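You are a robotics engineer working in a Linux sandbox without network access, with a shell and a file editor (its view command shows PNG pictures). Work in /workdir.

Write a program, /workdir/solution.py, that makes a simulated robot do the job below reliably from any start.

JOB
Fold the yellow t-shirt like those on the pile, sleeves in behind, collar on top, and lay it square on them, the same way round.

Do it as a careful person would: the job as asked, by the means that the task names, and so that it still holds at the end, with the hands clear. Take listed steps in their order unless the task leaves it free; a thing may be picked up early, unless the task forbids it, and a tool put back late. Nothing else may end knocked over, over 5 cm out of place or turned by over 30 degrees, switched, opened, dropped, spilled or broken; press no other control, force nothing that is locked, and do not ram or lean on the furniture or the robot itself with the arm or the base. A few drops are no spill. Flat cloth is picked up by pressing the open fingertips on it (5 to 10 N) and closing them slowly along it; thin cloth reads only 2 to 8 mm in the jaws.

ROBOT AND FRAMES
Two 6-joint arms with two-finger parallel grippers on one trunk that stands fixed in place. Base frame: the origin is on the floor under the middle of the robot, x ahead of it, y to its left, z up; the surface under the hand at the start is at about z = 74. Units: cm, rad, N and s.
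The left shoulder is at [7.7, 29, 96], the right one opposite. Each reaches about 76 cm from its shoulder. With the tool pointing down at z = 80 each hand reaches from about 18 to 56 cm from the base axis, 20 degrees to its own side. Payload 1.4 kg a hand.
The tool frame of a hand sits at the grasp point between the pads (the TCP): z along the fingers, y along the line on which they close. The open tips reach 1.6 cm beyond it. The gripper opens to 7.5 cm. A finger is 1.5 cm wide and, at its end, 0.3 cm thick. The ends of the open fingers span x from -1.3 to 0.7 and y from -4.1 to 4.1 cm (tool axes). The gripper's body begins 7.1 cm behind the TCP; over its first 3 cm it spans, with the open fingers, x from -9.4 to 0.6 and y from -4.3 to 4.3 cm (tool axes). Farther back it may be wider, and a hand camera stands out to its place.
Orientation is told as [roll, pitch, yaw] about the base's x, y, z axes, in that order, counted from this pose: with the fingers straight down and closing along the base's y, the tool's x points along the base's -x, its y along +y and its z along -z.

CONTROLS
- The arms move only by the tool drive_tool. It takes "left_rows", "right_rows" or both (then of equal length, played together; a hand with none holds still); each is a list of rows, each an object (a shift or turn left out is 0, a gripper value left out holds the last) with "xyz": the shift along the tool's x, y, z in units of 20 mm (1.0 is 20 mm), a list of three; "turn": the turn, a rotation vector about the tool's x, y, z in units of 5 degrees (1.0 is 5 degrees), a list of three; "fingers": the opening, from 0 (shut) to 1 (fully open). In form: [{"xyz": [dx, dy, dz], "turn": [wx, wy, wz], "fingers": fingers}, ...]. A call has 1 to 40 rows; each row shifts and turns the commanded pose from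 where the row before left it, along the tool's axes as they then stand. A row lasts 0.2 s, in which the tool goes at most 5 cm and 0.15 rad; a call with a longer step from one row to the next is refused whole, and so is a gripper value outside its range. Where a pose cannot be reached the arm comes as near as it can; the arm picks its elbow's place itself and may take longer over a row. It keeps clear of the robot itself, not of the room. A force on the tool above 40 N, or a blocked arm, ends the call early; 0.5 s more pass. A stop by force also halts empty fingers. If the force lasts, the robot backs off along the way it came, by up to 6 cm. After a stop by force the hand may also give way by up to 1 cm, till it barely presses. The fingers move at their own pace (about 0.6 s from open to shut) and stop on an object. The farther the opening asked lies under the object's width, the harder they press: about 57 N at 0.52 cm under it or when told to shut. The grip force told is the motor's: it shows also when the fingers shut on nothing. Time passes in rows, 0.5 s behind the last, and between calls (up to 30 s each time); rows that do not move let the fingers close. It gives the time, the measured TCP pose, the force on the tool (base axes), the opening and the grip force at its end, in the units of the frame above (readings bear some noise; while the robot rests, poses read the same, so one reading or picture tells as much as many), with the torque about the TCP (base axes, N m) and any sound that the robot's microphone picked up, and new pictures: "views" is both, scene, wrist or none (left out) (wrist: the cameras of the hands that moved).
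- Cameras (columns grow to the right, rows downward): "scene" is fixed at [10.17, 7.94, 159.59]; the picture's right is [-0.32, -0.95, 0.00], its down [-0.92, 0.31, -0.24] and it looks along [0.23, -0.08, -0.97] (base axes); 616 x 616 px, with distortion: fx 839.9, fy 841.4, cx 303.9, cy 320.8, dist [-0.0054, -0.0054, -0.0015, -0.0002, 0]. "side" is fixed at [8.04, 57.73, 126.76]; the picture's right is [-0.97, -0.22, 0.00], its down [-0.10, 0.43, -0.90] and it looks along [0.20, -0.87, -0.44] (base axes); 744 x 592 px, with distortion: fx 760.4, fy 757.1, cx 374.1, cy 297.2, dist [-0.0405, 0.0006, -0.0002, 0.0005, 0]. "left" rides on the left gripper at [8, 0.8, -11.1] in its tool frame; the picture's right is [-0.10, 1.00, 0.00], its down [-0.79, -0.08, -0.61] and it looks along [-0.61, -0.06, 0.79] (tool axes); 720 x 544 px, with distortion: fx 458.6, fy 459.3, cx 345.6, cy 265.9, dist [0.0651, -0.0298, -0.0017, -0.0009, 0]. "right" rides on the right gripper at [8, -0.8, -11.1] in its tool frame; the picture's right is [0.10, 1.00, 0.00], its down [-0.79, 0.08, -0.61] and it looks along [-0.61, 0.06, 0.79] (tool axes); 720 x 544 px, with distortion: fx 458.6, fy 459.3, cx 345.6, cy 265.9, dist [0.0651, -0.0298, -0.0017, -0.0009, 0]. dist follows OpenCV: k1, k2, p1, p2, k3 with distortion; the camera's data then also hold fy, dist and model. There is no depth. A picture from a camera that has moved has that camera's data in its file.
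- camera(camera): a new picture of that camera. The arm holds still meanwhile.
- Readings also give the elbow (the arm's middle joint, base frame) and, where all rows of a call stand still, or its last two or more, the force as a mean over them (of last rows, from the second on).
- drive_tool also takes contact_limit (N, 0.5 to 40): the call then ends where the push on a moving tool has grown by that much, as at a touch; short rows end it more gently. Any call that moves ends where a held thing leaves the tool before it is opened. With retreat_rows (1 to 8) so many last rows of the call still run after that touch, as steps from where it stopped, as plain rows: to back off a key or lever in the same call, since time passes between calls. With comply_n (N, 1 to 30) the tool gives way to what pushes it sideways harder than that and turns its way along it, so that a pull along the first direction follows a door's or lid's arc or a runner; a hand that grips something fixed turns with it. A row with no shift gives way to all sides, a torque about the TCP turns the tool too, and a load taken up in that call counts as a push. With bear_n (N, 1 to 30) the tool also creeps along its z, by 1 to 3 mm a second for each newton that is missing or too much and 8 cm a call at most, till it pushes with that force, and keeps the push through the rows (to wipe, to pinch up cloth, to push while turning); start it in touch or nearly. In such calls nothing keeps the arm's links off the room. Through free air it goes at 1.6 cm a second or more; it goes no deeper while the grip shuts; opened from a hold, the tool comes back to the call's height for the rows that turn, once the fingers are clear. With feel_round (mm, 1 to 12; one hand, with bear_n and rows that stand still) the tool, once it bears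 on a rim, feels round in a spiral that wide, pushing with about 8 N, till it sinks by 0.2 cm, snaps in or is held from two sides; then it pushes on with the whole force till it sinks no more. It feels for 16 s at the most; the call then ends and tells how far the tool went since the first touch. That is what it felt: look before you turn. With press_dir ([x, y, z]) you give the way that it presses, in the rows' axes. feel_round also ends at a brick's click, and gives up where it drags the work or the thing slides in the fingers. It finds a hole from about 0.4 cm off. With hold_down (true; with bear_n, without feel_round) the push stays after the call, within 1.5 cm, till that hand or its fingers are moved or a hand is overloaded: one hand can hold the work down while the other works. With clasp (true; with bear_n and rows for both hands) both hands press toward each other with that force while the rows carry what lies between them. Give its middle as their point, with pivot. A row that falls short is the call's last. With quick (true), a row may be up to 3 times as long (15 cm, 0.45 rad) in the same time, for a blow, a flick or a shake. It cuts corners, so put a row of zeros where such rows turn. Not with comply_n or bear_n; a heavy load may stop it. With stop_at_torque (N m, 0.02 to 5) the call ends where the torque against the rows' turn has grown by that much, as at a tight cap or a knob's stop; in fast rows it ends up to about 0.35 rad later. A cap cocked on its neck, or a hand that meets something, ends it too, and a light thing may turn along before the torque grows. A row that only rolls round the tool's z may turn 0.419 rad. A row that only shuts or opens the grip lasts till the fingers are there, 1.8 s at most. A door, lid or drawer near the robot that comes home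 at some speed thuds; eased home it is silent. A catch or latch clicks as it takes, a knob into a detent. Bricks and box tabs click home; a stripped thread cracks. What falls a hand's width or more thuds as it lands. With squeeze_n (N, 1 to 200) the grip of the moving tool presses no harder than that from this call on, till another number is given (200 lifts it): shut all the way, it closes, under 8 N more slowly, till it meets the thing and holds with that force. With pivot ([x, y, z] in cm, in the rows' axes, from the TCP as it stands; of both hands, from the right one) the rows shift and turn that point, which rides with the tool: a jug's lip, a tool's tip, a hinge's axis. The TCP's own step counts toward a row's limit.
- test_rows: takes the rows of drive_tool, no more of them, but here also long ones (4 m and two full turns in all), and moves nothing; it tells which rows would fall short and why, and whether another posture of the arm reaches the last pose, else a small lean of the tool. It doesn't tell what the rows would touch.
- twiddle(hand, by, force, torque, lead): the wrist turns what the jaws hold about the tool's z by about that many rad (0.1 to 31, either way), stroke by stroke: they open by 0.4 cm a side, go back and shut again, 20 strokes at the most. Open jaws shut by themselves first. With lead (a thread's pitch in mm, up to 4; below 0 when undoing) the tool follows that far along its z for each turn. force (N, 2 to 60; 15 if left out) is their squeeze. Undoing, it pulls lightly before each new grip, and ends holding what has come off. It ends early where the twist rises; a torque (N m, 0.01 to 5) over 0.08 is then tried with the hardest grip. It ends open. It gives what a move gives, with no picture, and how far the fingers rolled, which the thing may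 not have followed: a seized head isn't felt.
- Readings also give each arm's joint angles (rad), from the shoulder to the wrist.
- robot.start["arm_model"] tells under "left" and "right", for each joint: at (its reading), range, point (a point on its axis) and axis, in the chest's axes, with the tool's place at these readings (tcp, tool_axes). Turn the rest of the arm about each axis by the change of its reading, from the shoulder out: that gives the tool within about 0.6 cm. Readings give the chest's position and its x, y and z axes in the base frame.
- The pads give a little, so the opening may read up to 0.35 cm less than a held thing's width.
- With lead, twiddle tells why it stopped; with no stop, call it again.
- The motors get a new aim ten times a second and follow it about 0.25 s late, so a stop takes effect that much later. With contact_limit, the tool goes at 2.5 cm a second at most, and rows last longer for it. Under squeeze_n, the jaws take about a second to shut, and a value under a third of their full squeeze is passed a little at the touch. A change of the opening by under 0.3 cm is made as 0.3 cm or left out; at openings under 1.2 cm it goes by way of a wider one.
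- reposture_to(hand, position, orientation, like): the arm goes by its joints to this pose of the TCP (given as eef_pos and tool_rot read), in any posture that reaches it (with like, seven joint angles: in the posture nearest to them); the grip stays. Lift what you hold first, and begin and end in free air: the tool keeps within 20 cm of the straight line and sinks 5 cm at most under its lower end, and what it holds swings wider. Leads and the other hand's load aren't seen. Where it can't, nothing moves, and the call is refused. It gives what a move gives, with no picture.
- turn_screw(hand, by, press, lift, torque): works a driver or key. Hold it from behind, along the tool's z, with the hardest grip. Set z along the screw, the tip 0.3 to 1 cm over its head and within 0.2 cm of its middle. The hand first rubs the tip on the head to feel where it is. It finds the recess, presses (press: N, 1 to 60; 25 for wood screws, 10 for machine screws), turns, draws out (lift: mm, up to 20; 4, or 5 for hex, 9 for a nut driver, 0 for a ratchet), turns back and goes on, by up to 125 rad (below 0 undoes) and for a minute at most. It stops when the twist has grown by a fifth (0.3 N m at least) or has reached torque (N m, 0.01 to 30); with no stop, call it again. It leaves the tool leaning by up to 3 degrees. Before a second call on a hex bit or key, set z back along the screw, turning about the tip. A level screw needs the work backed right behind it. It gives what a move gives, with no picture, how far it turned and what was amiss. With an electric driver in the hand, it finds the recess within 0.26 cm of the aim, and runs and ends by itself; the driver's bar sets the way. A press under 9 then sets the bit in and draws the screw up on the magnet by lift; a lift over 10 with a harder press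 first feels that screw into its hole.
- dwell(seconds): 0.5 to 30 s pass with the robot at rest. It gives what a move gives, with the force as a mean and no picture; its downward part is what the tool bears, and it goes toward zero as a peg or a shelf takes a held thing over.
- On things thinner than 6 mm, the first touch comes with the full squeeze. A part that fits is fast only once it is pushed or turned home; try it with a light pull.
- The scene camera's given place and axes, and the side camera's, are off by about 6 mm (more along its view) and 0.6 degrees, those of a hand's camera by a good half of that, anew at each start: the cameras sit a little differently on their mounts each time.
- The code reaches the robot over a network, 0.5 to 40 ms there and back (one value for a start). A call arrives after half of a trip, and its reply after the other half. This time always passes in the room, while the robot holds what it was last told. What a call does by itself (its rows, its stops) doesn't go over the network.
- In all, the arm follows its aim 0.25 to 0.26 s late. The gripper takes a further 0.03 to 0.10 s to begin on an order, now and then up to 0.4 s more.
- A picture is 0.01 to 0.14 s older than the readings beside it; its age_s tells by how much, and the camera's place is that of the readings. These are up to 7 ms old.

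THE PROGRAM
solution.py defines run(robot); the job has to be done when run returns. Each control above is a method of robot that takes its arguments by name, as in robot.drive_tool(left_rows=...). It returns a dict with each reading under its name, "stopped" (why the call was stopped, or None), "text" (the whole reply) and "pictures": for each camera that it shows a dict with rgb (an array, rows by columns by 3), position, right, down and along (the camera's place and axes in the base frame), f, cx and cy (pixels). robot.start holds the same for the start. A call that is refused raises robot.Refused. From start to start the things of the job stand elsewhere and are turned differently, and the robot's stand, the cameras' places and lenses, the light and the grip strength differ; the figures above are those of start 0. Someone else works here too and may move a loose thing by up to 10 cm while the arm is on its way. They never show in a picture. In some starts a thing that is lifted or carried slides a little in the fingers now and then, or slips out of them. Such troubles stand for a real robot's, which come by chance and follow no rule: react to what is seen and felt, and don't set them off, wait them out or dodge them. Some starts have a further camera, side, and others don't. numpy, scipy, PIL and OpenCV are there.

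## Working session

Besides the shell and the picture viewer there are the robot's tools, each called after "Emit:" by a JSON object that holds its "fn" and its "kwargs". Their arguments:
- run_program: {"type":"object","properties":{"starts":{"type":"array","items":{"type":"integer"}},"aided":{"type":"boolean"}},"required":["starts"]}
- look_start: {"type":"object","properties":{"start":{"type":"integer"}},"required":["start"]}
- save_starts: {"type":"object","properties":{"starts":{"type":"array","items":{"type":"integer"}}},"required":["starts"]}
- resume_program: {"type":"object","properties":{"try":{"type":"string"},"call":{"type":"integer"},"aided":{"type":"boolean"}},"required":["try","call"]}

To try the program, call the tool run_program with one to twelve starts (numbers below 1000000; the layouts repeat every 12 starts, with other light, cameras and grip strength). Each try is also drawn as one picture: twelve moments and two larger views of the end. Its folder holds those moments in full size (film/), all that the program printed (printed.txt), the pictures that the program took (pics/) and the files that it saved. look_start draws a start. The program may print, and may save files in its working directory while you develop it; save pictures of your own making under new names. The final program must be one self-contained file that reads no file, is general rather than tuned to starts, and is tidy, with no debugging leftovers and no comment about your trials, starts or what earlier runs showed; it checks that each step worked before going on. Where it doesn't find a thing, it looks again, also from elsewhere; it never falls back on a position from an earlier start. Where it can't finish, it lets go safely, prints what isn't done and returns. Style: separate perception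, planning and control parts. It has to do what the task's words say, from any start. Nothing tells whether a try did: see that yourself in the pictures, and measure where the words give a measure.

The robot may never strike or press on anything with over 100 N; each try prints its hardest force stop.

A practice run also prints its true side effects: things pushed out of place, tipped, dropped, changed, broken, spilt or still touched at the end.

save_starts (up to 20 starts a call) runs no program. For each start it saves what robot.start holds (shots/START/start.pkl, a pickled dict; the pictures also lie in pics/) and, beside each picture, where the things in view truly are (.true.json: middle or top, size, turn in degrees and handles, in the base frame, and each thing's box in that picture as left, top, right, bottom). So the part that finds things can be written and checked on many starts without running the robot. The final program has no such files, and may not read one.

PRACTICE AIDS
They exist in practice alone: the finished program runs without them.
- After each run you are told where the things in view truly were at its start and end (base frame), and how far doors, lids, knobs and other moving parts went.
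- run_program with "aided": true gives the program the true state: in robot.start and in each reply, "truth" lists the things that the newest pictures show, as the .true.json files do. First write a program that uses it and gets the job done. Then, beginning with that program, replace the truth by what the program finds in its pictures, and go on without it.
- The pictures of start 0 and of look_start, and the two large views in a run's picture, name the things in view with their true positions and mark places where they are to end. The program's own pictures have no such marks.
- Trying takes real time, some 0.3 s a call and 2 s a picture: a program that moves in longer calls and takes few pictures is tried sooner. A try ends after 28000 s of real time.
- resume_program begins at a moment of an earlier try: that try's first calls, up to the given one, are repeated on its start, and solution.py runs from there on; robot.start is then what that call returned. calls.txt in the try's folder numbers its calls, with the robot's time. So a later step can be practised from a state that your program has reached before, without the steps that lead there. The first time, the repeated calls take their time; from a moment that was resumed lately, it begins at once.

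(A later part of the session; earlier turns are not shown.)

```bash
cd /workdir && cat src/e_tasks.py
```

```text
# ======================================================================================
# Planning: where to take the shirt
# ======================================================================================

WAIST_WIDTH = 17.0   # of the shirt with its sides folded in; it spreads a little as it is folded in half
HEM_WIDTH = 18.4
NARROWEST_GAP = 9.6  # between two hands that pinch side by side
AWKWARD = 5.0        # pinches that cost more are not tried


def tip_pinch(top, toward):
    """A pinch of the cloth's farthest point that way."""
    tip = top.outline[(top.outline @ toward).argmax()]
    outward = unit(tip - top.points[length(top.points - tip) < 3.5].mean(0))
    return Pinch(tip - 3.2 * outward, outward, 4.2, 1.0, strictness=3.0)


def edge_at(top, point, outward):
    """Where a line through point leaves the cloth."""
    line = point + np.arange(-5, 5, 0.1)[:, None] * outward
    inside = top.grid.sample(top.depth, line) > 0
    return line[np.flatnonzero(inside)[-1]] if inside.any() else point


def corner_near(top, point, outward):
    """The point of the outline near that one which stands out farthest."""
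    away = length(top.outline - point)
    near = away < max(5.0, away.min() + 1)
    return top.outline[near][(top.outline[near] @ outward - 0.15 * away[near]).argmax()]


@dataclass
class Spot:
    """A place to pinch on an edge or at a corner, in the frame of the shirt; the pinch takes in so deep a bite."""
    point: tuple
    outward: tuple
    find: callable = edge_at
    bite: float = 2.2
    strictness: float = 3.0

    def on(self, side):
        return replace(self, point=np.multiply(self.point, (1, side)), outward=unit(self.outward) * (1, side))

    def pair(self):
        return self.on(1), self.on(-1)

    @property
    def held(self):
        return self.point - self.bite * self.outward

    def pinch(self, top, place, **options):
        """The pinch on the cloth as it is seen; place tells where points of the shirt lie on the table."""
        outward = unit(place(self.point - 0.5 * self.outward) - place(self.point - 1.5 * self.outward))
        edge = self.find(top, place(self.point), outward)
        return Pinch(edge - self.bite * outward, outward, self.bite + 1.3, strictness=self.strictness, **options)


SHOULDER = Spot((14.6, 12.5), (0.87, 0.49), strictness=2.0)
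HEM_CORNER = Spot(Shirt.HEM, (-1, 1), corner_near)
CUFF_CORNER = Spot(Shirt.CUFF, (0.16, 1), corner_near)
SLEEVE = Spot((6.0, 21.0), (0, 1), edge_at, 2.2, 6.0)
SIDE_AT_HEM = Spot((-14.5, 14.1), (0, 1), edge_at, 2.0, 6.0)
STRIP_SHOULDER = Spot((16.9, 7.2), (0.9, 0.44), edge_at, 3.0, 6.0)
PACKET_SIDE = Spot((-7.0, 9.0), (0, 1), edge_at, 3.1, 6.0)


@dataclass
class Grasp:
    """Pinches (hand: Pinch) that are made together."""
    pinches: dict
    cost: float = 0.0

    @property
    def gap(self):
        return length(self.pinches["left"].place - self.pinches["right"].place) if len(self.pinches) > 1 else 0.0

    @property
    def frame(self):
        """From between the hands, headed so that the left one is on the left."""
        places = [self.pinches[hand].place for hand in HANDS if hand in self.pinches]
        return Frame(np.mean(places, 0), wrap(heading(places[0] - places[-1]) - np.pi / 2))


def flip_twist(outward):
    """Cloth that lies behind the hands is turned over as it is laid ahead of them, so each pinch is mirrored.

    This is the turn that it takes, for a pinch that points that way from straight ahead."""
    return -1.2 * math.sin(2 * outward) * (math.cos(outward) > 0)


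def cheapest(options):
    return min(options, key=lambda option: option.cost, default=Grasp({}, np.inf))


@dataclass
class Hang:
    """A way to hang the shirt by two spots, the left hand's first. The spots are told with the shirt face up."""
    name: str
    spots: tuple
    detour: float        # the more lays have to follow it, the greater
    slack: float = 0.0   # so much cloth is left bunched at the hands, to keep the far end within reach
    drag: float = 1.0    # so far the cloth is drawn over the table, which smooths it

    @property
    def width(self):
        return length(self.spots[0].held - self.spots[1].held)

    def laid(self, points):
        """Where points of the shirt come to lie along the lane."""
        left, right = (spot.held for spot in self.spots)
        frame = Frame((left + right) / 2, heading(left - right) - np.pi / 2)
        return frame.to_local(points) * (np.sign(frame.to_local((0, 0))[0]), 1) - (self.slack, 0)

    def lay(self):
        cover = np.maximum(self.laid(Shirt.EDGE[::4]), (-2 if self.slack else -np.inf, -np.inf))
        depth = cover[:, 0].max()
        following = [(0, [SHOULDER]), (4, [HEM_CORNER])] if self.detour else [(0, [SLEEVE, SIDE_AT_HEM, STRIP_SHOULDER, PACKET_SIDE])]
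        sequels = [(cost, [[(*self.laid(spot.point - 0.5 * spot.outward), heading(self.laid(spot.point) - self.laid(spot.held)))
                            for spot in each.pair()] for each in spots]) for cost, spots in following]
        path = np.array([(depth + self.drag, depth + 5), (depth + self.drag + 4, depth + 3), (3, 4), (0, 0)]) + (0, self.slack)
        path[-1] = 0, 1.2 + self.slack / 4
        return Lay(self.name, tuple(path), cover, sequels, self.width + 7)


# Hung by the shoulders with its front toward the robot, the shirt is laid face down, ready for folding.
# The other hangs bring the shoulders to where they can be taken that way round.
SHOULDER_HANG = Hang("shoulders", SHOULDER.pair(), 0.0, drag=3.5)
OTHER_HANGS = [Hang("hem", HEM_CORNER.pair(), 2.0, 7.0)] + [
    Hang("side", (HEM_CORNER.on(side), CUFF_CORNER.on(side))[::order], 3.5) for side in (1, -1) for order in (1, -1)]


class Grasps:
    """Chooses pinches and the hands that make them."""

    def __init__(self, planner):
        self.planner = planner
        self.failed = []         # hand and place of the pinches that came to nothing, as the shirt lies now

    def rated(self, pinches, end_turn=None, hanging=True):
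        """With end_turn, the pair of hands will turn to that heading while they hold."""
        grasp = Grasp(pinches)
        if end_turn is not None:
            turn = grasp.frame.turn
            grasp.pinches = {hand: replace(pinch, twist=wrap(end_turn - turn) + hanging * flip_twist(heading(pinch.outward) - turn))
                             for hand, pinch in pinches.items()}
        failed = any(hand in pinches and length(pinches[hand].place - place) < 3 for hand, place in self.failed)
        grasp.cost = self.planner.pinch_axes(grasp.pinches)[1] + AWKWARD * failed
        return grasp

    def either_hand(self, pinch):
        return cheapest([self.rated({hand: pinch}) for hand in HANDS])

    def either_way(self, pinches, end_turn=None):
        return cheapest([self.rated(dict(zip(HANDS, pinches[::order])), end_turn) for order in (1, -1)])

    def tip(self, top, away_from, hand_costs):
        """One hand at a point of the bundle that lies far from that place."""
        pinches = [tip_pinch(top, toward) for toward in direction(np.radians(np.arange(0, 360, 30)))]
        pinches.sort(key=lambda pinch: -length(pinch.place - away_from))
        options = []
        for pinch in pinches:
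            shortfall = length(pinches[0].place - away_from) - length(pinch.place - away_from)
            for hand in HANDS:
                options.append(self.rated({hand: pinch}))
                options[-1].cost += hand_costs[hand] + 0.5 * shortfall
            if cheapest(options).cost < 2.0 + min(hand_costs.values()):
                break
        return cheapest(options)

    def ends(self, top, axis):
        return self.either_way([tip_pinch(top, -axis), tip_pinch(top, axis)], 0.0)

    def packet_sides(self, top, packet, hem, deeper, end_turn):
        """Both sides of the packet, a little behind the collar. Where the upper half overhangs, the bite is the deeper."""
        spots = dict(zip(HANDS, replace(PACKET_SIDE, point=packet.size / 2 - (5.5, 0)).pair()))
        edges = {hand: edge_at(top, packet.to_table(spot.point), SIDE[hand] * left_of(packet.axis)) for hand, spot in spots.items()}
        overhang = np.array([SIDE[hand] * hem.to_local(edges[hand])[1] - hem.width / 2 for hand in HANDS])
        extra = 1.2 * np.clip(overhang, 0, 2) + [deeper[hand] for hand in HANDS]
        room = length(edges["left"] - edges["right"]) - 2 * PACKET_SIDE.bite - NARROWEST_GAP
        extra = np.minimum(extra * min(1.0, room / (extra.sum() + 1e-6)), 2.6)
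        log("  overhang", overhang, "extra", extra)  # DEV
        return self.rated({hand: replace(spots[hand], bite=PACKET_SIDE.bite + more).pinch(top, packet.to_table, height=1.0, scoop=0.25)
                           for hand, more in zip(HANDS, extra)}, end_turn, hanging=False)

    def apex(self, top, axis):
        """The corner that hung lowest between two hands, and the nearer end of the edge that they held."""
        apex = tip_pinch(top, axis)
        options = [self.either_way([apex, tip_pinch(top, side * left_of(axis) - 0.4 * axis)], 0.0) for side in (1, -1)]
        return min(options, key=lambda grasp: grasp.cost + 0.4 * abs(grasp.gap - 24))

    def for_hang(self, top, hang, known):
        """The grasp for that hang, if its spots lie open and within reach; known is a layout or a yoke."""
        spots = [spot.on(known.face) for spot in hang.spots] if known else []
        if not spots or not all(known.exposed(spot.point) for spot in spots):
            return None
        grasp = self.rated({hand: spot.pinch(top, known.place) for hand, spot in zip(HANDS, spots)}, 0.0)
        log("  option", hang.name, round(grasp.cost, 1), round(np.degrees(grasp.frame.turn)), round(grasp.gap / hang.width, 2))  # DEV
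        return grasp if grasp.cost < AWKWARD and abs(grasp.frame.turn) < 2.1 and 0.72 < grasp.gap / hang.width < 1.25 else None


# ======================================================================================
# Planning: where to lay the shirt
# ======================================================================================

@dataclass
class Lay:
    """A way to lay hanging cloth down along a lane, drawing it toward the lane's origin."""
    name: str
    path: tuple          # of the hands: so far ahead, so high
    cover: np.ndarray    # points round where the cloth comes to lie
    sequels: list        # what may follow: a cost, and pairs of pinches (so far ahead, so far left, closing along that heading)
    widest: float = 0.0  # so far the hands may draw apart
    turns: tuple = tuple(range(-60, 61, 10))

    def shortened(self, part):
        return replace(self, path=tuple(np.multiply(point, part) for point in self.path[:-2]) + self.path[-2:])


def rectangle(near, far, half_width):
    return resample(np.array([(near, half_width), (far, half_width), (far, -half_width), (near, -half_width)]), 28)


BY_ONE_TIP = Lay("tip", ((44, 46), (3, 4), (0, 1.5)), rectangle(-3, 42, 10),
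                 [(0, [((-1, 0, 0), (39, 0, 0))]), (0, [((39, 0, 0), (-1, 0, 0))])], turns=tuple(range(-90, 91, 10)))
BY_BOTH_ENDS = Lay("ends", ((30, 36), (34, 29), (3, 4), (0, 1.2)), rectangle(-3, 28, 26),
                   [(0, [((24, 12, 0.6), (24, -12, -0.6)), ((-2, 22, -1.2), (-2, -22, 1.2))])], 50.0)
BY_APEX = Lay("apex", ((38, 43), (42, 40), (3, 4), (0, 1.2)), rectangle(-3, 38, 20),
              [(0, [((31, 12, 0.6), (31, -12, -0.6))])], 50.0)


class Sites:
    """Finds places where the shirt lies on bare table and the hands reach what they take next."""

    RADII = np.arange(12.0, 92.0, 2.0)
    CLOSINGS = np.radians(np.arange(0, 180, 15))
    HEIGHTS = np.arange(1.0, 54.0, 4.0)

    def __init__(self, planner):
        self.planner, self.room = planner, planner.room
        arm = planner.arms["left"]
        places = arm.base[:2] + self.RADII[:, None] * [1, 0]

        def least(tips, axes, cost, reserve=3.3):
            return (cost + 5 * planner.strain("left", *arm.solve(tips[..., None, :], axes), reserve)).min(-1)

        self.pinch_costs = np.array([least(above(places, 0.5), *planner.pinch_postures("left", Pinch(places[0], outward, 0)))
                                     for outward in direction(self.CLOSINGS)])
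        leans = np.radians(np.arange(-30, 95, 5))
        axes = tool_axes(0 * leans, leans[:, None] * [1, 0])
        self.carry_costs = np.array([least(above(places, height), axes, 0.15 * leans ** 2, 2.3) for height in self.HEIGHTS])

    def reach_cost(self, hand, places, height=0.5, closing=None):
        """The cost of having a hand there, or of a pinch there that closes along that heading."""
        arm = self.planner.arms[hand]
        if closing is None:
            table, row = self.carry_costs, np.full(places.shape[:-1], np.abs(self.HEIGHTS - height).argmin())
        else:
            table, row = self.pinch_costs, np.round((closing - arm.bearing(places)) / self.CLOSINGS[1]) % len(self.CLOSINGS)
        column = np.interp(arm.distance(places), self.RADII, np.arange(len(self.RADII)))
        return (ndimage.map_coordinates(table, [row, column], order=1) + 2 * np.maximum(NEAREST + 1 - places[..., 0], 0)
                + 0.7 * np.maximum(26 - self.planner.arms[OTHER[hand]].distance(places), 0))

    def crowding_cost(self, places):
        """Grows as one hand comes near the line along which the other arm reaches out."""
        aside = np.inf
        for hand in HANDS:
            ray, line = direction(self.planner.arms[hand].bearing(places[hand])), places[OTHER[hand]] - places[hand]
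            across, beyond = -SIDE[hand] * (line * left_of(ray)).sum(-1), (line * ray).sum(-1)
            aside = np.minimum(aside, across + np.maximum(beyond, 0) / 2)
        return np.interp(aside, (-20, 2, 8, 18, 24), (20, 6, 1.8, 0.4, 0))

    def pair_cost(self, lanes, pair):
        """The cost of the left and the right hand's pinches in each lane."""
        places = {hand: lanes.to_table([pinch])[:, 0] for hand, pinch in zip(HANDS, pair)}
        return self.crowding_cost(places) + sum(self.reach_cost(hand, places[hand], closing=lanes.turn[:, 0] + pinch[2])
                                                for hand, pinch in zip(HANDS, pair))

    def cover_cost(self, lanes, cover):
        points = lanes.to_table(np.vstack([cover, (cover[::4] + cover.mean(0)) / 2]))
        return (0.07 * np.maximum(2.0 - self.room.clearance(points), 0) ** 2
                + 0.5 * np.maximum(3.0 - self.room.off_pile(above(points, 0)), 0) ** 2).sum(-1)

    def lane(self, lay, hands, gap):
        """The best lane for that lay, and its cost."""
        origins = Grid((24, -30), (52, 50), 1.5).points().reshape(-1, 1, 2)
        lanes = Frame(np.tile(origins, (len(lay.turns), 1, 1)), np.repeat(np.radians(lay.turns), len(origins))[:, None])
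        sequel = np.min([extra + sum(self.pair_cost(lanes, pair) for pair in pairs) for extra, pairs in lay.sequels], 0)
        cost = self.cover_cost(lanes, lay.cover) + 0.3 * lanes.turn[:, 0] ** 2 + np.minimum(sequel, 6.4 + sequel / 5)
        for ahead, height in lay.path[:-2] + lay.path[-1:]:
            places = {hand: lanes.to_table([(ahead, SIDE[hand] * gap / 2)])[:, 0] for hand in hands}
            cost += sum(self.reach_cost(hand, places[hand], height) for hand in hands)
            if len(hands) > 1:
                cost += 0.5 * self.crowding_cost(places)
        best = cost.argmin()
        return Frame(lanes.origin[best, 0], lanes.turn[best, 0]), cost[best]


# ======================================================================================
# Planning: the folds
# ======================================================================================

@dataclass
class Flap:
    """A part of the shirt's side that one hand folds in."""
    spot: Spot
    line: float          # the fold's outer edge is to pass the pinch so far from the shirt's middle
    drift: float         # so far the hand goes toward the collar, which makes the side below it follow
    slack: float         # so much cloth may lie bunched between the fold and the pinch
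    overshoot: float     # a narrow flap turns over only if it is first taken so much too far

    @classmethod
    def due(cls, top, body):
        """The flap to fold next: first the sleeves, then what of the sides has not followed them.

        The second side makes up for the width that the first one has left."""
        outline = body.to_local(top.outline)

        def outermost(side, near, far):
            part = outline[(near < outline[:, 0]) & (outline[:, 0] < far)]
            if not len(part):
                raise Trouble("the shirt has shifted")
            return part[side * part[:, 1] > (side * part[:, 1]).max() - 0.4].mean(0)

        def line(side, near, far, width):
            other = abs(outermost(-side, near, far)[1])
            return width / 2 + (np.clip(0.8 * (width / 2 - other), -1.0, 0.8) if other < width / 2 + 3 else 0.0)

        for side in (1, -1):
            cuff = outermost(side, 1, 15)
            if abs(cuff[1]) > 12.5:
                bunched = np.clip(0.5 * (Shirt.CUFF[1] - abs(cuff[1])), 0.0, 2.0)
                return cls(replace(SLEEVE.on(side), point=cuff), line(side, -2, 10, WAIST_WIDTH), 1.8, bunched, 0.0)
        side = max((1, -1), key=lambda side: abs(outermost(side, -20, -11)[1]))
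        if abs(outermost(side, -20, -11)[1]) > HEM_WIDTH / 2 + 1.6:
            corner = outline[(outline @ (-0.6, side) * (outline[:, 0] < -8)).argmax()]
            return cls(replace(SIDE_AT_HEM.on(side), point=corner + (4.5, 0)), line(side, -20, -11, HEM_WIDTH), 0.5, 0.0, 4.0)
        return None

    def path(self, body, pinch):
        """A low arch over the line of the fold."""
        start = body.to_local(pinch.place)
        across = max(2 * (abs(start[1]) - self.line) - 1.0 + self.slack, 3.0)
        farthest = across + self.overshoot
        peak = 2.6 + 0.3 * farthest
        arch = [(0.17 * farthest, 0.55 * peak), (0.5 * farthest, peak)]
        arch += [(farthest, peak - 0.3), (farthest - 0.8, 3.5)] if self.overshoot else [(0.87 * across, 0.65 * peak + 0.3)]
        inward, heights = np.array(arch + [(across, 2.1)]).T
        return above(body.to_table(start + np.c_[self.drift * np.minimum(inward / across, 1), -np.sign(start[1]) * inward]), heights)


# Paths of two hands along a lane: so far ahead, so high, and a third figure for the hands' attitude.

HEM_DRAW = 6.7       # about so far the hem follows as the shoulders are lifted
SHOULDER_LIFT = (0, 4, 0.0), (-1, 9, 0.1), (-2.5, 13, 0.2)


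def halving_path(end):
    """Takes the lifted shoulders over, to end so far ahead; the third figure is how far they have turned over."""
    return (end - 19, 14, 0.4), (end - 12, 14.5, 0.5), (end - 6, 11.5, 0.7), (end - 2, 6.5, 0.9), (end, 2.8, 1.0)


def raising_path(height):
    """Peels a packet off the table; the third figure pitches the fingers along with it."""
    return (0, 6, 0.2), (-2, 11, 0.5), (-5, height, 0.8)


def lowering_path(drop, base):
    """Sets a packet's fold, which hangs so far under the hands, on its base and lays the packet forward."""
    arc = [(drop * math.cos(angle), base + 0.5 + (drop - 1) * math.sin(angle), pitch) for angle, pitch in ((1.2, 0.7), (0.85, 0.5))]
    return [(0, base + drop - 0.5, 0.8), *arc, (0.88 * drop, base + 7, 0.3), (drop, base + 2.5, 0.0)]
```

```bash
cd /workdir && cat src/g_skills.py src/f_control.py
```

```text
# ======================================================================================
# Control: looking
# ======================================================================================

class Eyes:
    """Moves the cameras to where they can see, and hands their views to perception."""

    AREA = Grid((8, -62), (92, 76), 0.15)
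    STEEP = (0.0, -0.3, 0.0)
    FILL_POSTURES = (STEEP, (1.2, -0.1, 0.25), (-1.2, -0.1, -0.25), STEEP)
    STACK_POSTURES = FILL_POSTURES[:3] + ((0.6, 0.35, 0.0), (-0.6, 0.35, 0.0))
    SCAN = (((36, -36), (-0.5, -0.2, 0)), ((58, -12), (0, 0, 0)), ((36, 38), (0.5, -0.2, 0)), ((58, 24), (0, 0, 0)))
    CALIBRATION_POSTURES = ((-1.4, 0.0, 0.3, 42), (-0.7, 0.5, -0.3, 28), (0.0, -0.2, 0.0, 42),
                            (0.7, 0.5, 0.3, 28), (1.4, 0.0, -0.3, 42))

    def __init__(self, arms, room):
        self.arms, self.room, self.planner = arms, room, arms.planner

    def rise(self, hand):
        tip = self.arms.told[hand][0]
        return Goal(np.r_[tip[:2], max(tip[2], TABLE_Z + TRAVEL)], fingers=1.0)

    def park(self, hands=HANDS):
        """Takes hands aside, out of the scene camera's and each other's way."""
        goals = {hand: Goal(np.array([28.0, 44 * SIDE[hand], TABLE_Z + 26]), yaw=-0.6 * SIDE[hand]) for hand in hands}
        goals = {hand: [self.rise(hand), goal] for hand, goal in goals.items()
                 if length(goal.tip - self.arms.told[hand][0]) > 2}
        try:
            if goals:
                self.arms.move(goals)
        except NoWay:
            for hand in sorted(goals, key=lambda hand: -SIDE[hand] * self.arms.tip(hand)[1]):
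                try:
                    self.arms.move({hand: goals[hand]})
                except NoWay:
                    self.arms.go_home(hand)
                    self.arms.move({hand: goals[hand][-1]})

    def look(self, hand, target, distance=40.0, posture=STEEP):
        self.park([OTHER[hand]])
        goal = self.planner.viewpoint(hand, target, distance, posture, self.arms.told[OTHER[hand]])
        self.arms.move({hand: [self.rise(hand), goal]})
        self.arms.settle([hand])
        return self.arms.view(hand)

    def nearer_hand(self, point):
        return min(HANDS, key=lambda hand: self.planner.arms[hand].distance(point))

    def look_around(self, targets):
        """Views of targets (place, height, distance, posture) that can be had; they add to the map of the room."""
        views = []
        for place, height, distance, posture in targets:
            try:
                views.append(self.look(self.nearer_hand(place), above(place, height), distance, posture))
            except Trouble:
                log("  skipped a view")  # DEV
                continue
            self.room.add(views[-1])
        self.room.update()
        return views

    def scan_table(self):
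        return self.look_around((place, 0, 48, posture) for place, posture in self.SCAN)

    def survey(self, height=0.6):
        """The whole shirt from above."""
        self.park()
        top = TopView(self.AREA, height).add(self.arms.view("scene"))
        if self.AREA.area(top.shirt_mask()) < 20:
            for view in self.scan_table():
                top.add(view)
        for posture in self.FILL_POSTURES:
            spots = top.blind_spots()
            if not spots:
                break
            view = self.look(self.nearer_hand(spots[0]), above(spots[0], 0), posture=posture)
            shift, agreement = top.offset(view, spots[0], 14, 3.0)
            log("  fill", spots[0], shift, round(agreement, 2))  # DEV
            if agreement > 0.2:
                view.position = view.position + np.r_[shift, 0]
            top.add(view)
        top.finish()
        dump(self.arms, top)  # DEV
        return top

    def survey_stack(self, colour, near):
        """The top shirt of the pile from above."""
        views = []
        for posture in self.STACK_POSTURES:
            if len(views) < 3:
                views += self.look_around([(near, 5, 48, posture)])
        if len(views) < 2:
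            raise Trouble("there is no view of the pile")
        top = top_of_stack(views, colour, near)
        for posture in self.FILL_POSTURES[:2]:
            for view in self.look_around((spot, top.height, 42, posture) for spot in top.blind_spots()[:1]):
                top.add(view).finish()
        dump(self.arms, top)  # DEV
        return top

    def sees_cloth(self, hand, place):
        """Whether the hand's camera shows more of the shirt than of the table at that place."""
        classes = self.arms.view(hand).from_above(Grid.around(place, 0.6, 0.15), 0.4)[0]
        log("  peek", hand, np.sum(classes == YELLOW), np.sum(classes == TABLE))  # DEV
        return np.sum(classes == YELLOW) > np.sum(classes == TABLE)

    def calibrate(self, centre):
        """Views the shirt from many sides, to learn the cameras' and the joints' errors and the table's extent."""
        self.park()
        views = [self.arms.view("scene")]
        for hand in HANDS:
            for *posture, distance in self.CALIBRATION_POSTURES:
                try:
                    views.append(self.look(hand, above(centre, 2), distance, posture))
                except Trouble:
                    log("  skipped a view")  # DEV
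                    continue
        used = self.arms.calibration.fit(views, centre)
        log("  used", "".join(name[0] for name in used), {k: np.r_[np.degrees(e[:6]), e[6:9]] if len(e) > 6 else np.r_[np.degrees(e[:3]), e[3:]] for k, e in self.arms.calibration.errors.items()})  # DEV
        self.arms.recalibrate()
        self.room.seen[:] = False
        for view in views:
            self.room.add(view)
        self.room.update()
        return views


# ======================================================================================
# Control: handling cloth
# ======================================================================================

@dataclass
class Hold:
    """How a hand stood as it took hold, against the grasp's frame."""
    ahead: float
    yaw: float
    lean: np.ndarray
    outward: float


class Hands:
    """Takes, carries and lays cloth."""

    HOVER = 4.5
    EMPTY = 0.06         # jaws that read less hold nothing
    FIRM = 0.14          # a hold that reads less would slip

    def __init__(self, arms, eyes):
        self.arms, self.eyes, self.planner = arms, eyes, arms.planner
        self.held = {}       # a Hold for each hand that holds cloth
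        self.gap = 0.0       # between the hands
        self.tried = {}      # the pinches last asked for

    def aim(self, top, pinches):
        """Brings the hands over their pinches; returns the pinches as close views correct them."""
        axes, cost = self.planner.pinch_axes(pinches)
        log("  pinch", {h: (p.place, np.degrees(wrap(yaw_and_lean(axes[h])[0] - heading(p.outward) + np.pi / 2) % np.pi + np.pi / 2).round() % 180 - 90, np.degrees(yaw_and_lean(axes[h])[1]).round()) for h, p in pinches.items()}, round(cost, 2))  # DEV
        mark([p.place for p in pinches.values()])  # DEV
        self.eyes.park([hand for hand in HANDS if hand not in pinches])
        self.arms.move({hand: [self.eyes.rise(hand), Goal(above(pinch.middle, pinch.floor + TRAVEL), fingers=pinch.opening / JAW),
                               Goal(above(pinch.middle, pinch.height + self.HOVER), axes[hand])]
                        for hand, pinch in pinches.items()})
        self.arms.settle(pinches)
        corrected = {}
        for hand, pinch in pinches.items():
            view = self.arms.view(hand)
            shift, agreement = top.offset(view, pinch.place, 8, 2.5)
            steepness = unit(view.position - above(pinch.place, 0))[2]
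            log("  close", hand, shift, round(agreement, 2))  # DEV
            corrected[hand] = replace(pinch, place=pinch.place - shift * steepness ** 3 * np.clip(4 * agreement - 0.8, 0, 1))
        return corrected

    def pinch(self, hand, pinch, patience=4):
        """From just above the cloth: presses the open fingertips on it and closes them along it."""
        closing = unit(self.arms.told[hand][1][:2, 1])
        sweep = -closing * np.sign(closing @ pinch.outward) * pinch.opening / 2
        skid = 1.5 * self.arms.told[hand][1][:2, 2]       # of leaning fingers, as they are pressed down
        self.arms.shift({hand: above(pinch.place - sweep - skid, pinch.height + 2.2) - self.arms.tip(hand)}, speed=0.8,
                        fingers={hand: pinch.opening / JAW})
        tip, axes = self.arms.told[hand]
        creep = np.interp(self.planner.arms[hand].distance(tip), (28, 40), (0.17, 0.32))      # in a row; less near the shoulder
        wait = [(tip, axes, None)] * min(34, math.ceil(patience + (tip[2] - TABLE_Z - pinch.floor) / creep))
        sinking = math.sin(pinch.scoop) * pinch.opening / 2 + 0.1       # keeps the outer finger down as it closes
        shut = [(tip + np.r_[sweep, -sinking] * part, axes, pinch.opening / JAW * (1 - part)) for part in np.linspace(0.2, 1, 5)]
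        self.arms.play({hand: wait + shut}, bear_n=6.0, press_dir=(axes.T @ -UP).tolist())

    def take(self, top, grasp, frame=None):
        """Makes the grasp's pinches; one that takes too little is made again, deeper.

        From then on the hands move with the frame, which is the grasp's own if none is given."""
        frame, self.tried = frame or grasp.frame, grasp.pinches
        if grasp.cost > 3 * AWKWARD:
            raise Trouble("no hold on the shirt is within reach")
        for hand, pinch in self.aim(top, grasp.pinches).items():
            yaw, lean = yaw_and_lean(self.arms.told[hand][1])
            self.held[hand] = Hold(frame.to_local(grasp.pinches[hand].place)[0], yaw - frame.turn,
                                   frame.to_local(frame.origin + lean), heading(pinch.outward) - frame.turn)
            for attempt in range(3):
                deeper = replace(pinch, place=pinch.place - 0.7 * attempt * pinch.outward, opening=pinch.opening + 0.9 * attempt)
                self.pinch(hand, deeper, 4 + 3 * attempt)
                if self.arms.opening(hand) >= self.FIRM:
                    break
                log("  weak", hand, self.arms.opening(hand))  # DEV
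                self.open([hand])
                self.arms.shift({hand: 2.5 * UP})
            else:
                self.release()
                raise Missed("a pinch took no hold")
        self.gap = np.ptp([frame.to_local(pinch.place)[1] for pinch in grasp.pinches.values()])
        log("  HELD", [self.arms.opening(hand) for hand in self.held], round(self.gap, 1))  # DEV

    def move(self, goals, speed):
        self.arms.move(goals, speed)
        if min(self.arms.opening(hand) for hand in self.held) < self.EMPTY:
            raise Trouble("the shirt slipped out of the fingers")

    def goal(self, hand, lane, ahead, height):
        """Two hands go side by side across the lane, and turn with it."""
        return Goal(above(lane.to_table((ahead, SIDE[hand] * self.gap / 2)), height),
                    yaw=self.held[hand].yaw + lane.turn if len(self.held) > 1 else None)

    def carry(self, stations, speed):
        """Takes hanging cloth through stations (lane, so far ahead, so high)."""
        self.move({hand: [self.goal(hand, *station) for station in stations] for hand in self.held}, speed)

    def fold_along(self, lane, path):
        """As the held edge turns over, each hand's yaw goes over into its mirror image, so the corners stay flat."""
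        def goal(hand, ahead, height, turned):
            plain = self.goal(hand, lane, ahead + self.held[hand].ahead * (1 - 2 * turned), height)
            return replace(plain, yaw=plain.yaw - turned * wrap(2 * self.held[hand].yaw + np.pi),
                           lean=-0.15 * lane.axis if turned > 0.6 else None)
        self.move({hand: [goal(hand, *point) for point in path] for hand in HANDS}, 2.5)

    def bear(self, stations, speed):
        """Takes a packet through stations (lane, so far ahead, so high, pitch); the hands keep their lean besides."""
        def goal(hand, lane, ahead, height, pitch):
            return replace(self.goal(hand, lane, ahead, height),
                           lean=lane.to_table(self.held[hand].lean + (pitch, 0)) - lane.origin)
        self.move({hand: [goal(hand, *station) for station in stations] for hand in HANDS}, speed)

    def left_behind(self, lane):
        """Lifts the sides of a packet a little. Returns the hands under which a layer stays on the table."""
        places, missed = {hand: self.arms.tip(hand)[:2] for hand in HANDS}, []
        for hand in HANDS:
            inward = -SIDE[hand] * left_of(lane.axis)
            self.bear([(Frame(lane.origin + 2 * inward, lane.turn), 0, 5, 0.0)], 2.0)
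            if self.eyes.sees_cloth(hand, places[hand] + 2.9 * lane.axis + 0.3 * inward):
                missed.append(hand)
        return missed

    def stretch(self, widest):
        """Draws the hands apart till the cloth holds them back, then gives a little."""
        while True:
            line = self.arms.told["left"][0] - self.arms.told["right"][0]
            shifts = {hand: 0.6 * SIDE[hand] * unit(line) for hand in HANDS}
            if length(line) > widest or length(line) - length(self.arms.tip("left") - self.arms.tip("right")) > 0.9 \
                    or any(self.planner.violation(hand, tip + shifts[hand], axes, 0.3) > 0.3
                           for hand, (tip, axes) in self.arms.told.items()):
                break
            self.arms.shift(shifts)
        log("  GAP", round(self.gap, 1), round(length(line), 1))  # DEV
        self.gap = length(line) - 1.2

    def carry_along(self, lay, stations, speed):
        """Carries the cloth through the stations of a lay, which is shortened where it is out of reach."""
        for part in (1.0, 0.9):
            with suppress(NoWay):
                return self.carry(stations(lay.shortened(part).path), speed)
            log("  SHORTER", part)  # DEV
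        return self.carry(stations(lay.shortened(0.8).path), speed)

    def lift(self, lay, start, lane):
        """Lifts the held cloth from the frame start to the far end of the lane; two hands pull it taut there."""
        def stations(path):
            far_end = Frame(lane.to_table((path[0][0], 0)), lane.turn)
            return [(start.toward(far_end, part), 0, max(rise * path[0][1], lifted * (1 - part ** 2)))
                    for part, rise in ((0, 0.15), (0.25, 0.55), (0.6, 0.9), (1, 1))]

        lifted = min(self.arms.told[hand][0][2] for hand in self.held) - TABLE_Z
        for hold in self.held.values():
            hold.yaw += flip_twist(hold.outward)
        self.carry_along(lay, stations, 3.5)
        if len(self.held) > 1:
            self.stretch(lay.widest)

    def lay(self, lay, lane):
        """Lays the hanging cloth along the lane and lets go."""
        self.carry_along(lay, lambda path: [(lane, *point) for point in path], 3.0)
        self.release(away_from=lane.to_table(lay.cover.mean(0)))

    def turn_over(self, path, start):
        """Takes one hand along a path, with the fingers pointing back to where they took hold, and lets go."""
        (hand,) = self.held
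        yaw = yaw_and_lean(self.arms.told[hand][1])[0]
        self.move({hand: [Goal(tip, yaw=yaw, lean=0.6 * unit(start - path[-1, :2])) for tip in path]}, 2.0)
        self.release(away_from=start)

    def open(self, hands):
        self.arms.shift({hand: np.zeros(3) for hand in hands},
                        fingers={hand: max(2.5, self.arms.opening(hand)) / JAW for hand in hands})

    def release(self, hands=HANDS, away_from=None, sweep=3.5):
        """Lets go. The open fingers then sweep so far away from that place, which smooths the pinched edge."""
        hands = [hand for hand in hands if self.held.pop(hand, None) is not None]
        if not hands:
            return
        self.open(hands)
        goals = {}
        for hand in hands:
            tip, axes = self.arms.told[hand]
            end = tip + 0.4 * UP
            if away_from is not None:
                end[:2] += sweep * unit(tip[:2] - away_from)
                end[0] = max(end[0], min(tip[0], NEAREST))
            yaw, lean = yaw_and_lean(axes)
            goals[hand] = [Goal(end, yaw=yaw, lean=lean), Goal(end + 6 * UP, yaw=yaw)]
        try:
            self.arms.move(goals, 1.5)
        except NoWay:
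            self.arms.shift({hand: 6 * UP for hand in hands})


# ======================================================================================
# Control: the arms
# ======================================================================================

class Arms:
    """Drives the two arms by fingertip poses and keeps track of what they were last told."""

    MAX_ROWS = 40

    def __init__(self, robot, planner, calibration):
        self.robot, self.planner, self.calibration = robot, planner, calibration
        self.reading = dict(robot.start)
        self.home = {hand: robot.start[hand + "_joint angles"] for hand in HANDS}
        self.sent = {hand: self.read_pose(hand) for hand in HANDS}      # in the robot's own figures
        self.told = {}                                                  # the same, corrected
        self.recalibrate()

    def recalibrate(self, hands=HANDS):
        self.told.update({hand: self.calibration.true_pose(hand, *self.sent[hand]) for hand in hands})

    def read_pose(self, hand):
        """Fingertip position and tool axes as read."""
        axes = Rotation.from_euler("xyz", self.reading[hand + "_tool_rot"]).as_matrix() @ FINGERS_DOWN
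        return np.array(self.reading[hand + "_eef_pos"]) + fingertip(axes), axes

    def pose(self, hand):
        return self.calibration.true_pose(hand, *self.read_pose(hand))

    def tip(self, hand):
        return self.pose(hand)[0]

    def opening(self, hand):
        return self.reading[hand + "_gripper_width"]

    def force(self, hand):
        return np.array(self.reading[hand + "_wrist_force"])

    def rows(self, hand, track):
        """Rows that follow a track, and the pose that they end in as the robot counts."""
        tip, axes = self.sent[hand]
        rows = []
        for *pose, fingers in track:
            next_tip, next_axes = self.calibration.read_pose(hand, *pose)
            next_tip = self.planner.arms[hand].drawn_in(next_tip, next_axes)
            shift = axes.T @ ((next_tip - fingertip(next_axes)) - (tip - fingertip(axes)))
            rows.append({"xyz": (shift / 2).round(4).tolist(),
                         "turn": (rotation_vector(axes.T @ next_axes) / math.radians(5)).round(4).tolist()})
            if fingers is not None:
                rows[-1]["fingers"] = float(fingers)
            tip, axes = next_tip, next_axes
        return rows, (tip, axes)

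    def play(self, tracks, **options):
        """Plays tracks (hand: a tip, axes and fingers for each row)."""
        count = len(next(iter(tracks.values())))
        for first in range(0, count, self.MAX_ROWS):
            rows = {hand: self.rows(hand, track[first:first + self.MAX_ROWS]) for hand, track in tracks.items()}
            reply = self.robot.drive_tool(**{hand + "_rows": rows[hand][0] for hand in rows}, **options)
            self.reading.update(reply)
            stopped = reply["stopped"] or self.shortfall(reply)
            for hand, (_, end) in rows.items():
                self.sent[hand] = self.read_pose(hand) if stopped else self.without_drift(hand, *end)
                if "bear_n" in options:
                    self.sent[hand][0][2] = self.read_pose(hand)[0][2]
            self.recalibrate(rows)
            trace(self, reply, rows)  # DEV
            if stopped:
                raise Trouble("a move ended early: " + stopped)

    @staticmethod
    def shortfall(reply):
        """What the robot says of poses that it missed by more than a little."""
        for text in (text for key, text in reply.items() if "out of reach" in key):
            misses = re.findall(r"short by ([\d.]+) cm and ([\d.]+) rad", text)
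            if not misses or any(float(shift) > 0.6 or float(turn) > 0.08 for shift, turn in misses):
                return text
        return None

    def without_drift(self, hand, sent_tip, sent_axes):
        """In free air the tool rests near its command; what lies beyond that is an error in our books."""
        if length(self.force(hand)) > 6.0:
            return sent_tip, sent_axes
        tip, axes = self.read_pose(hand)
        shift, turn = tip - sent_tip, rotation_vector(axes @ sent_axes.T)
        return (sent_tip + unit(shift) * max(0.0, length(shift) - 0.7),
                rotation(unit(turn) * max(0.0, length(turn) - 0.035)) @ sent_axes)

    def in_reach(self, tracks):
        count = len(next(iter(tracks.values())))
        picks = np.unique(np.linspace(count - 1, 0, self.MAX_ROWS).round().astype(int))
        rows = {hand + "_rows": self.rows(hand, [track[i] for i in picks])[0] for hand, track in tracks.items()}
        verdict = self.robot.test_rows(**rows)["text"]
        if "fall short" in verdict: log("  TEST", verdict[:200])  # DEV
        return "fall short" not in verdict

    def move(self, goals, speed=4.0):
        """Moves through goals (hand: Goal or list of them) at so many cm a row; widens the margins where need be."""
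        goals = {hand: list(way) if isinstance(way, (list, tuple)) else [way] for hand, way in goals.items()}
        for caution in (0.0, 1.2, 2.5):
            self.planner.caution = caution
            tracks, violation = self.planner.plan(self.told, goals, speed)
            self.planner.caution = 0.0
            if violation > 0.15: log("  violation", round(violation, 2))  # DEV
            if violation < 1.6 + caution and self.in_reach(tracks):
                return self.play(tracks)
        raise NoWay("no safe way for the arms")

    def shift(self, shifts, speed=2.0, fingers=None):
        """Moves hands straight by shifts (hand: vector) without turning them."""
        count = max(1, math.ceil(max(length(np.asarray(shift, float)) for shift in shifts.values()) / speed))
        self.play({hand: [(self.told[hand][0] + np.asarray(shift) * i / count, self.told[hand][1], fingers and fingers[hand])
                          for i in range(1, count + 1)] for hand, shift in shifts.items()})

    def settle(self, hands):
        self.shift({hand: np.zeros(3) for hand in hands})

    def go_home(self, hand):
        """Lets the robot find its own way back to the start's posture, from one that the planner cannot leave."""
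        with suppress(Trouble):
            self.shift({hand: UP * max(0.0, TABLE_Z + TRAVEL + 5 - self.tip(hand)[2])})
        log("  GO HOME", hand)  # DEV
        self.reading.update(self.robot.reposture_to(hand=hand, position=[31.0, 30.0 * SIDE[hand], TABLE_Z + 24],
                                                    orientation=[0.0, 0.0, 0.0], like=list(self.home[hand])))
        self.sent[hand] = self.read_pose(hand)
        self.recalibrate([hand])

    def view(self, camera):
        reply = self.robot.camera(camera=camera)
        self.reading["truth"] = reply.get("truth", [])  # DEV
        return self.calibration.apply(View(camera, reply["pictures"][camera],
                                           self.read_pose(camera) if camera in HANDS else None))
```

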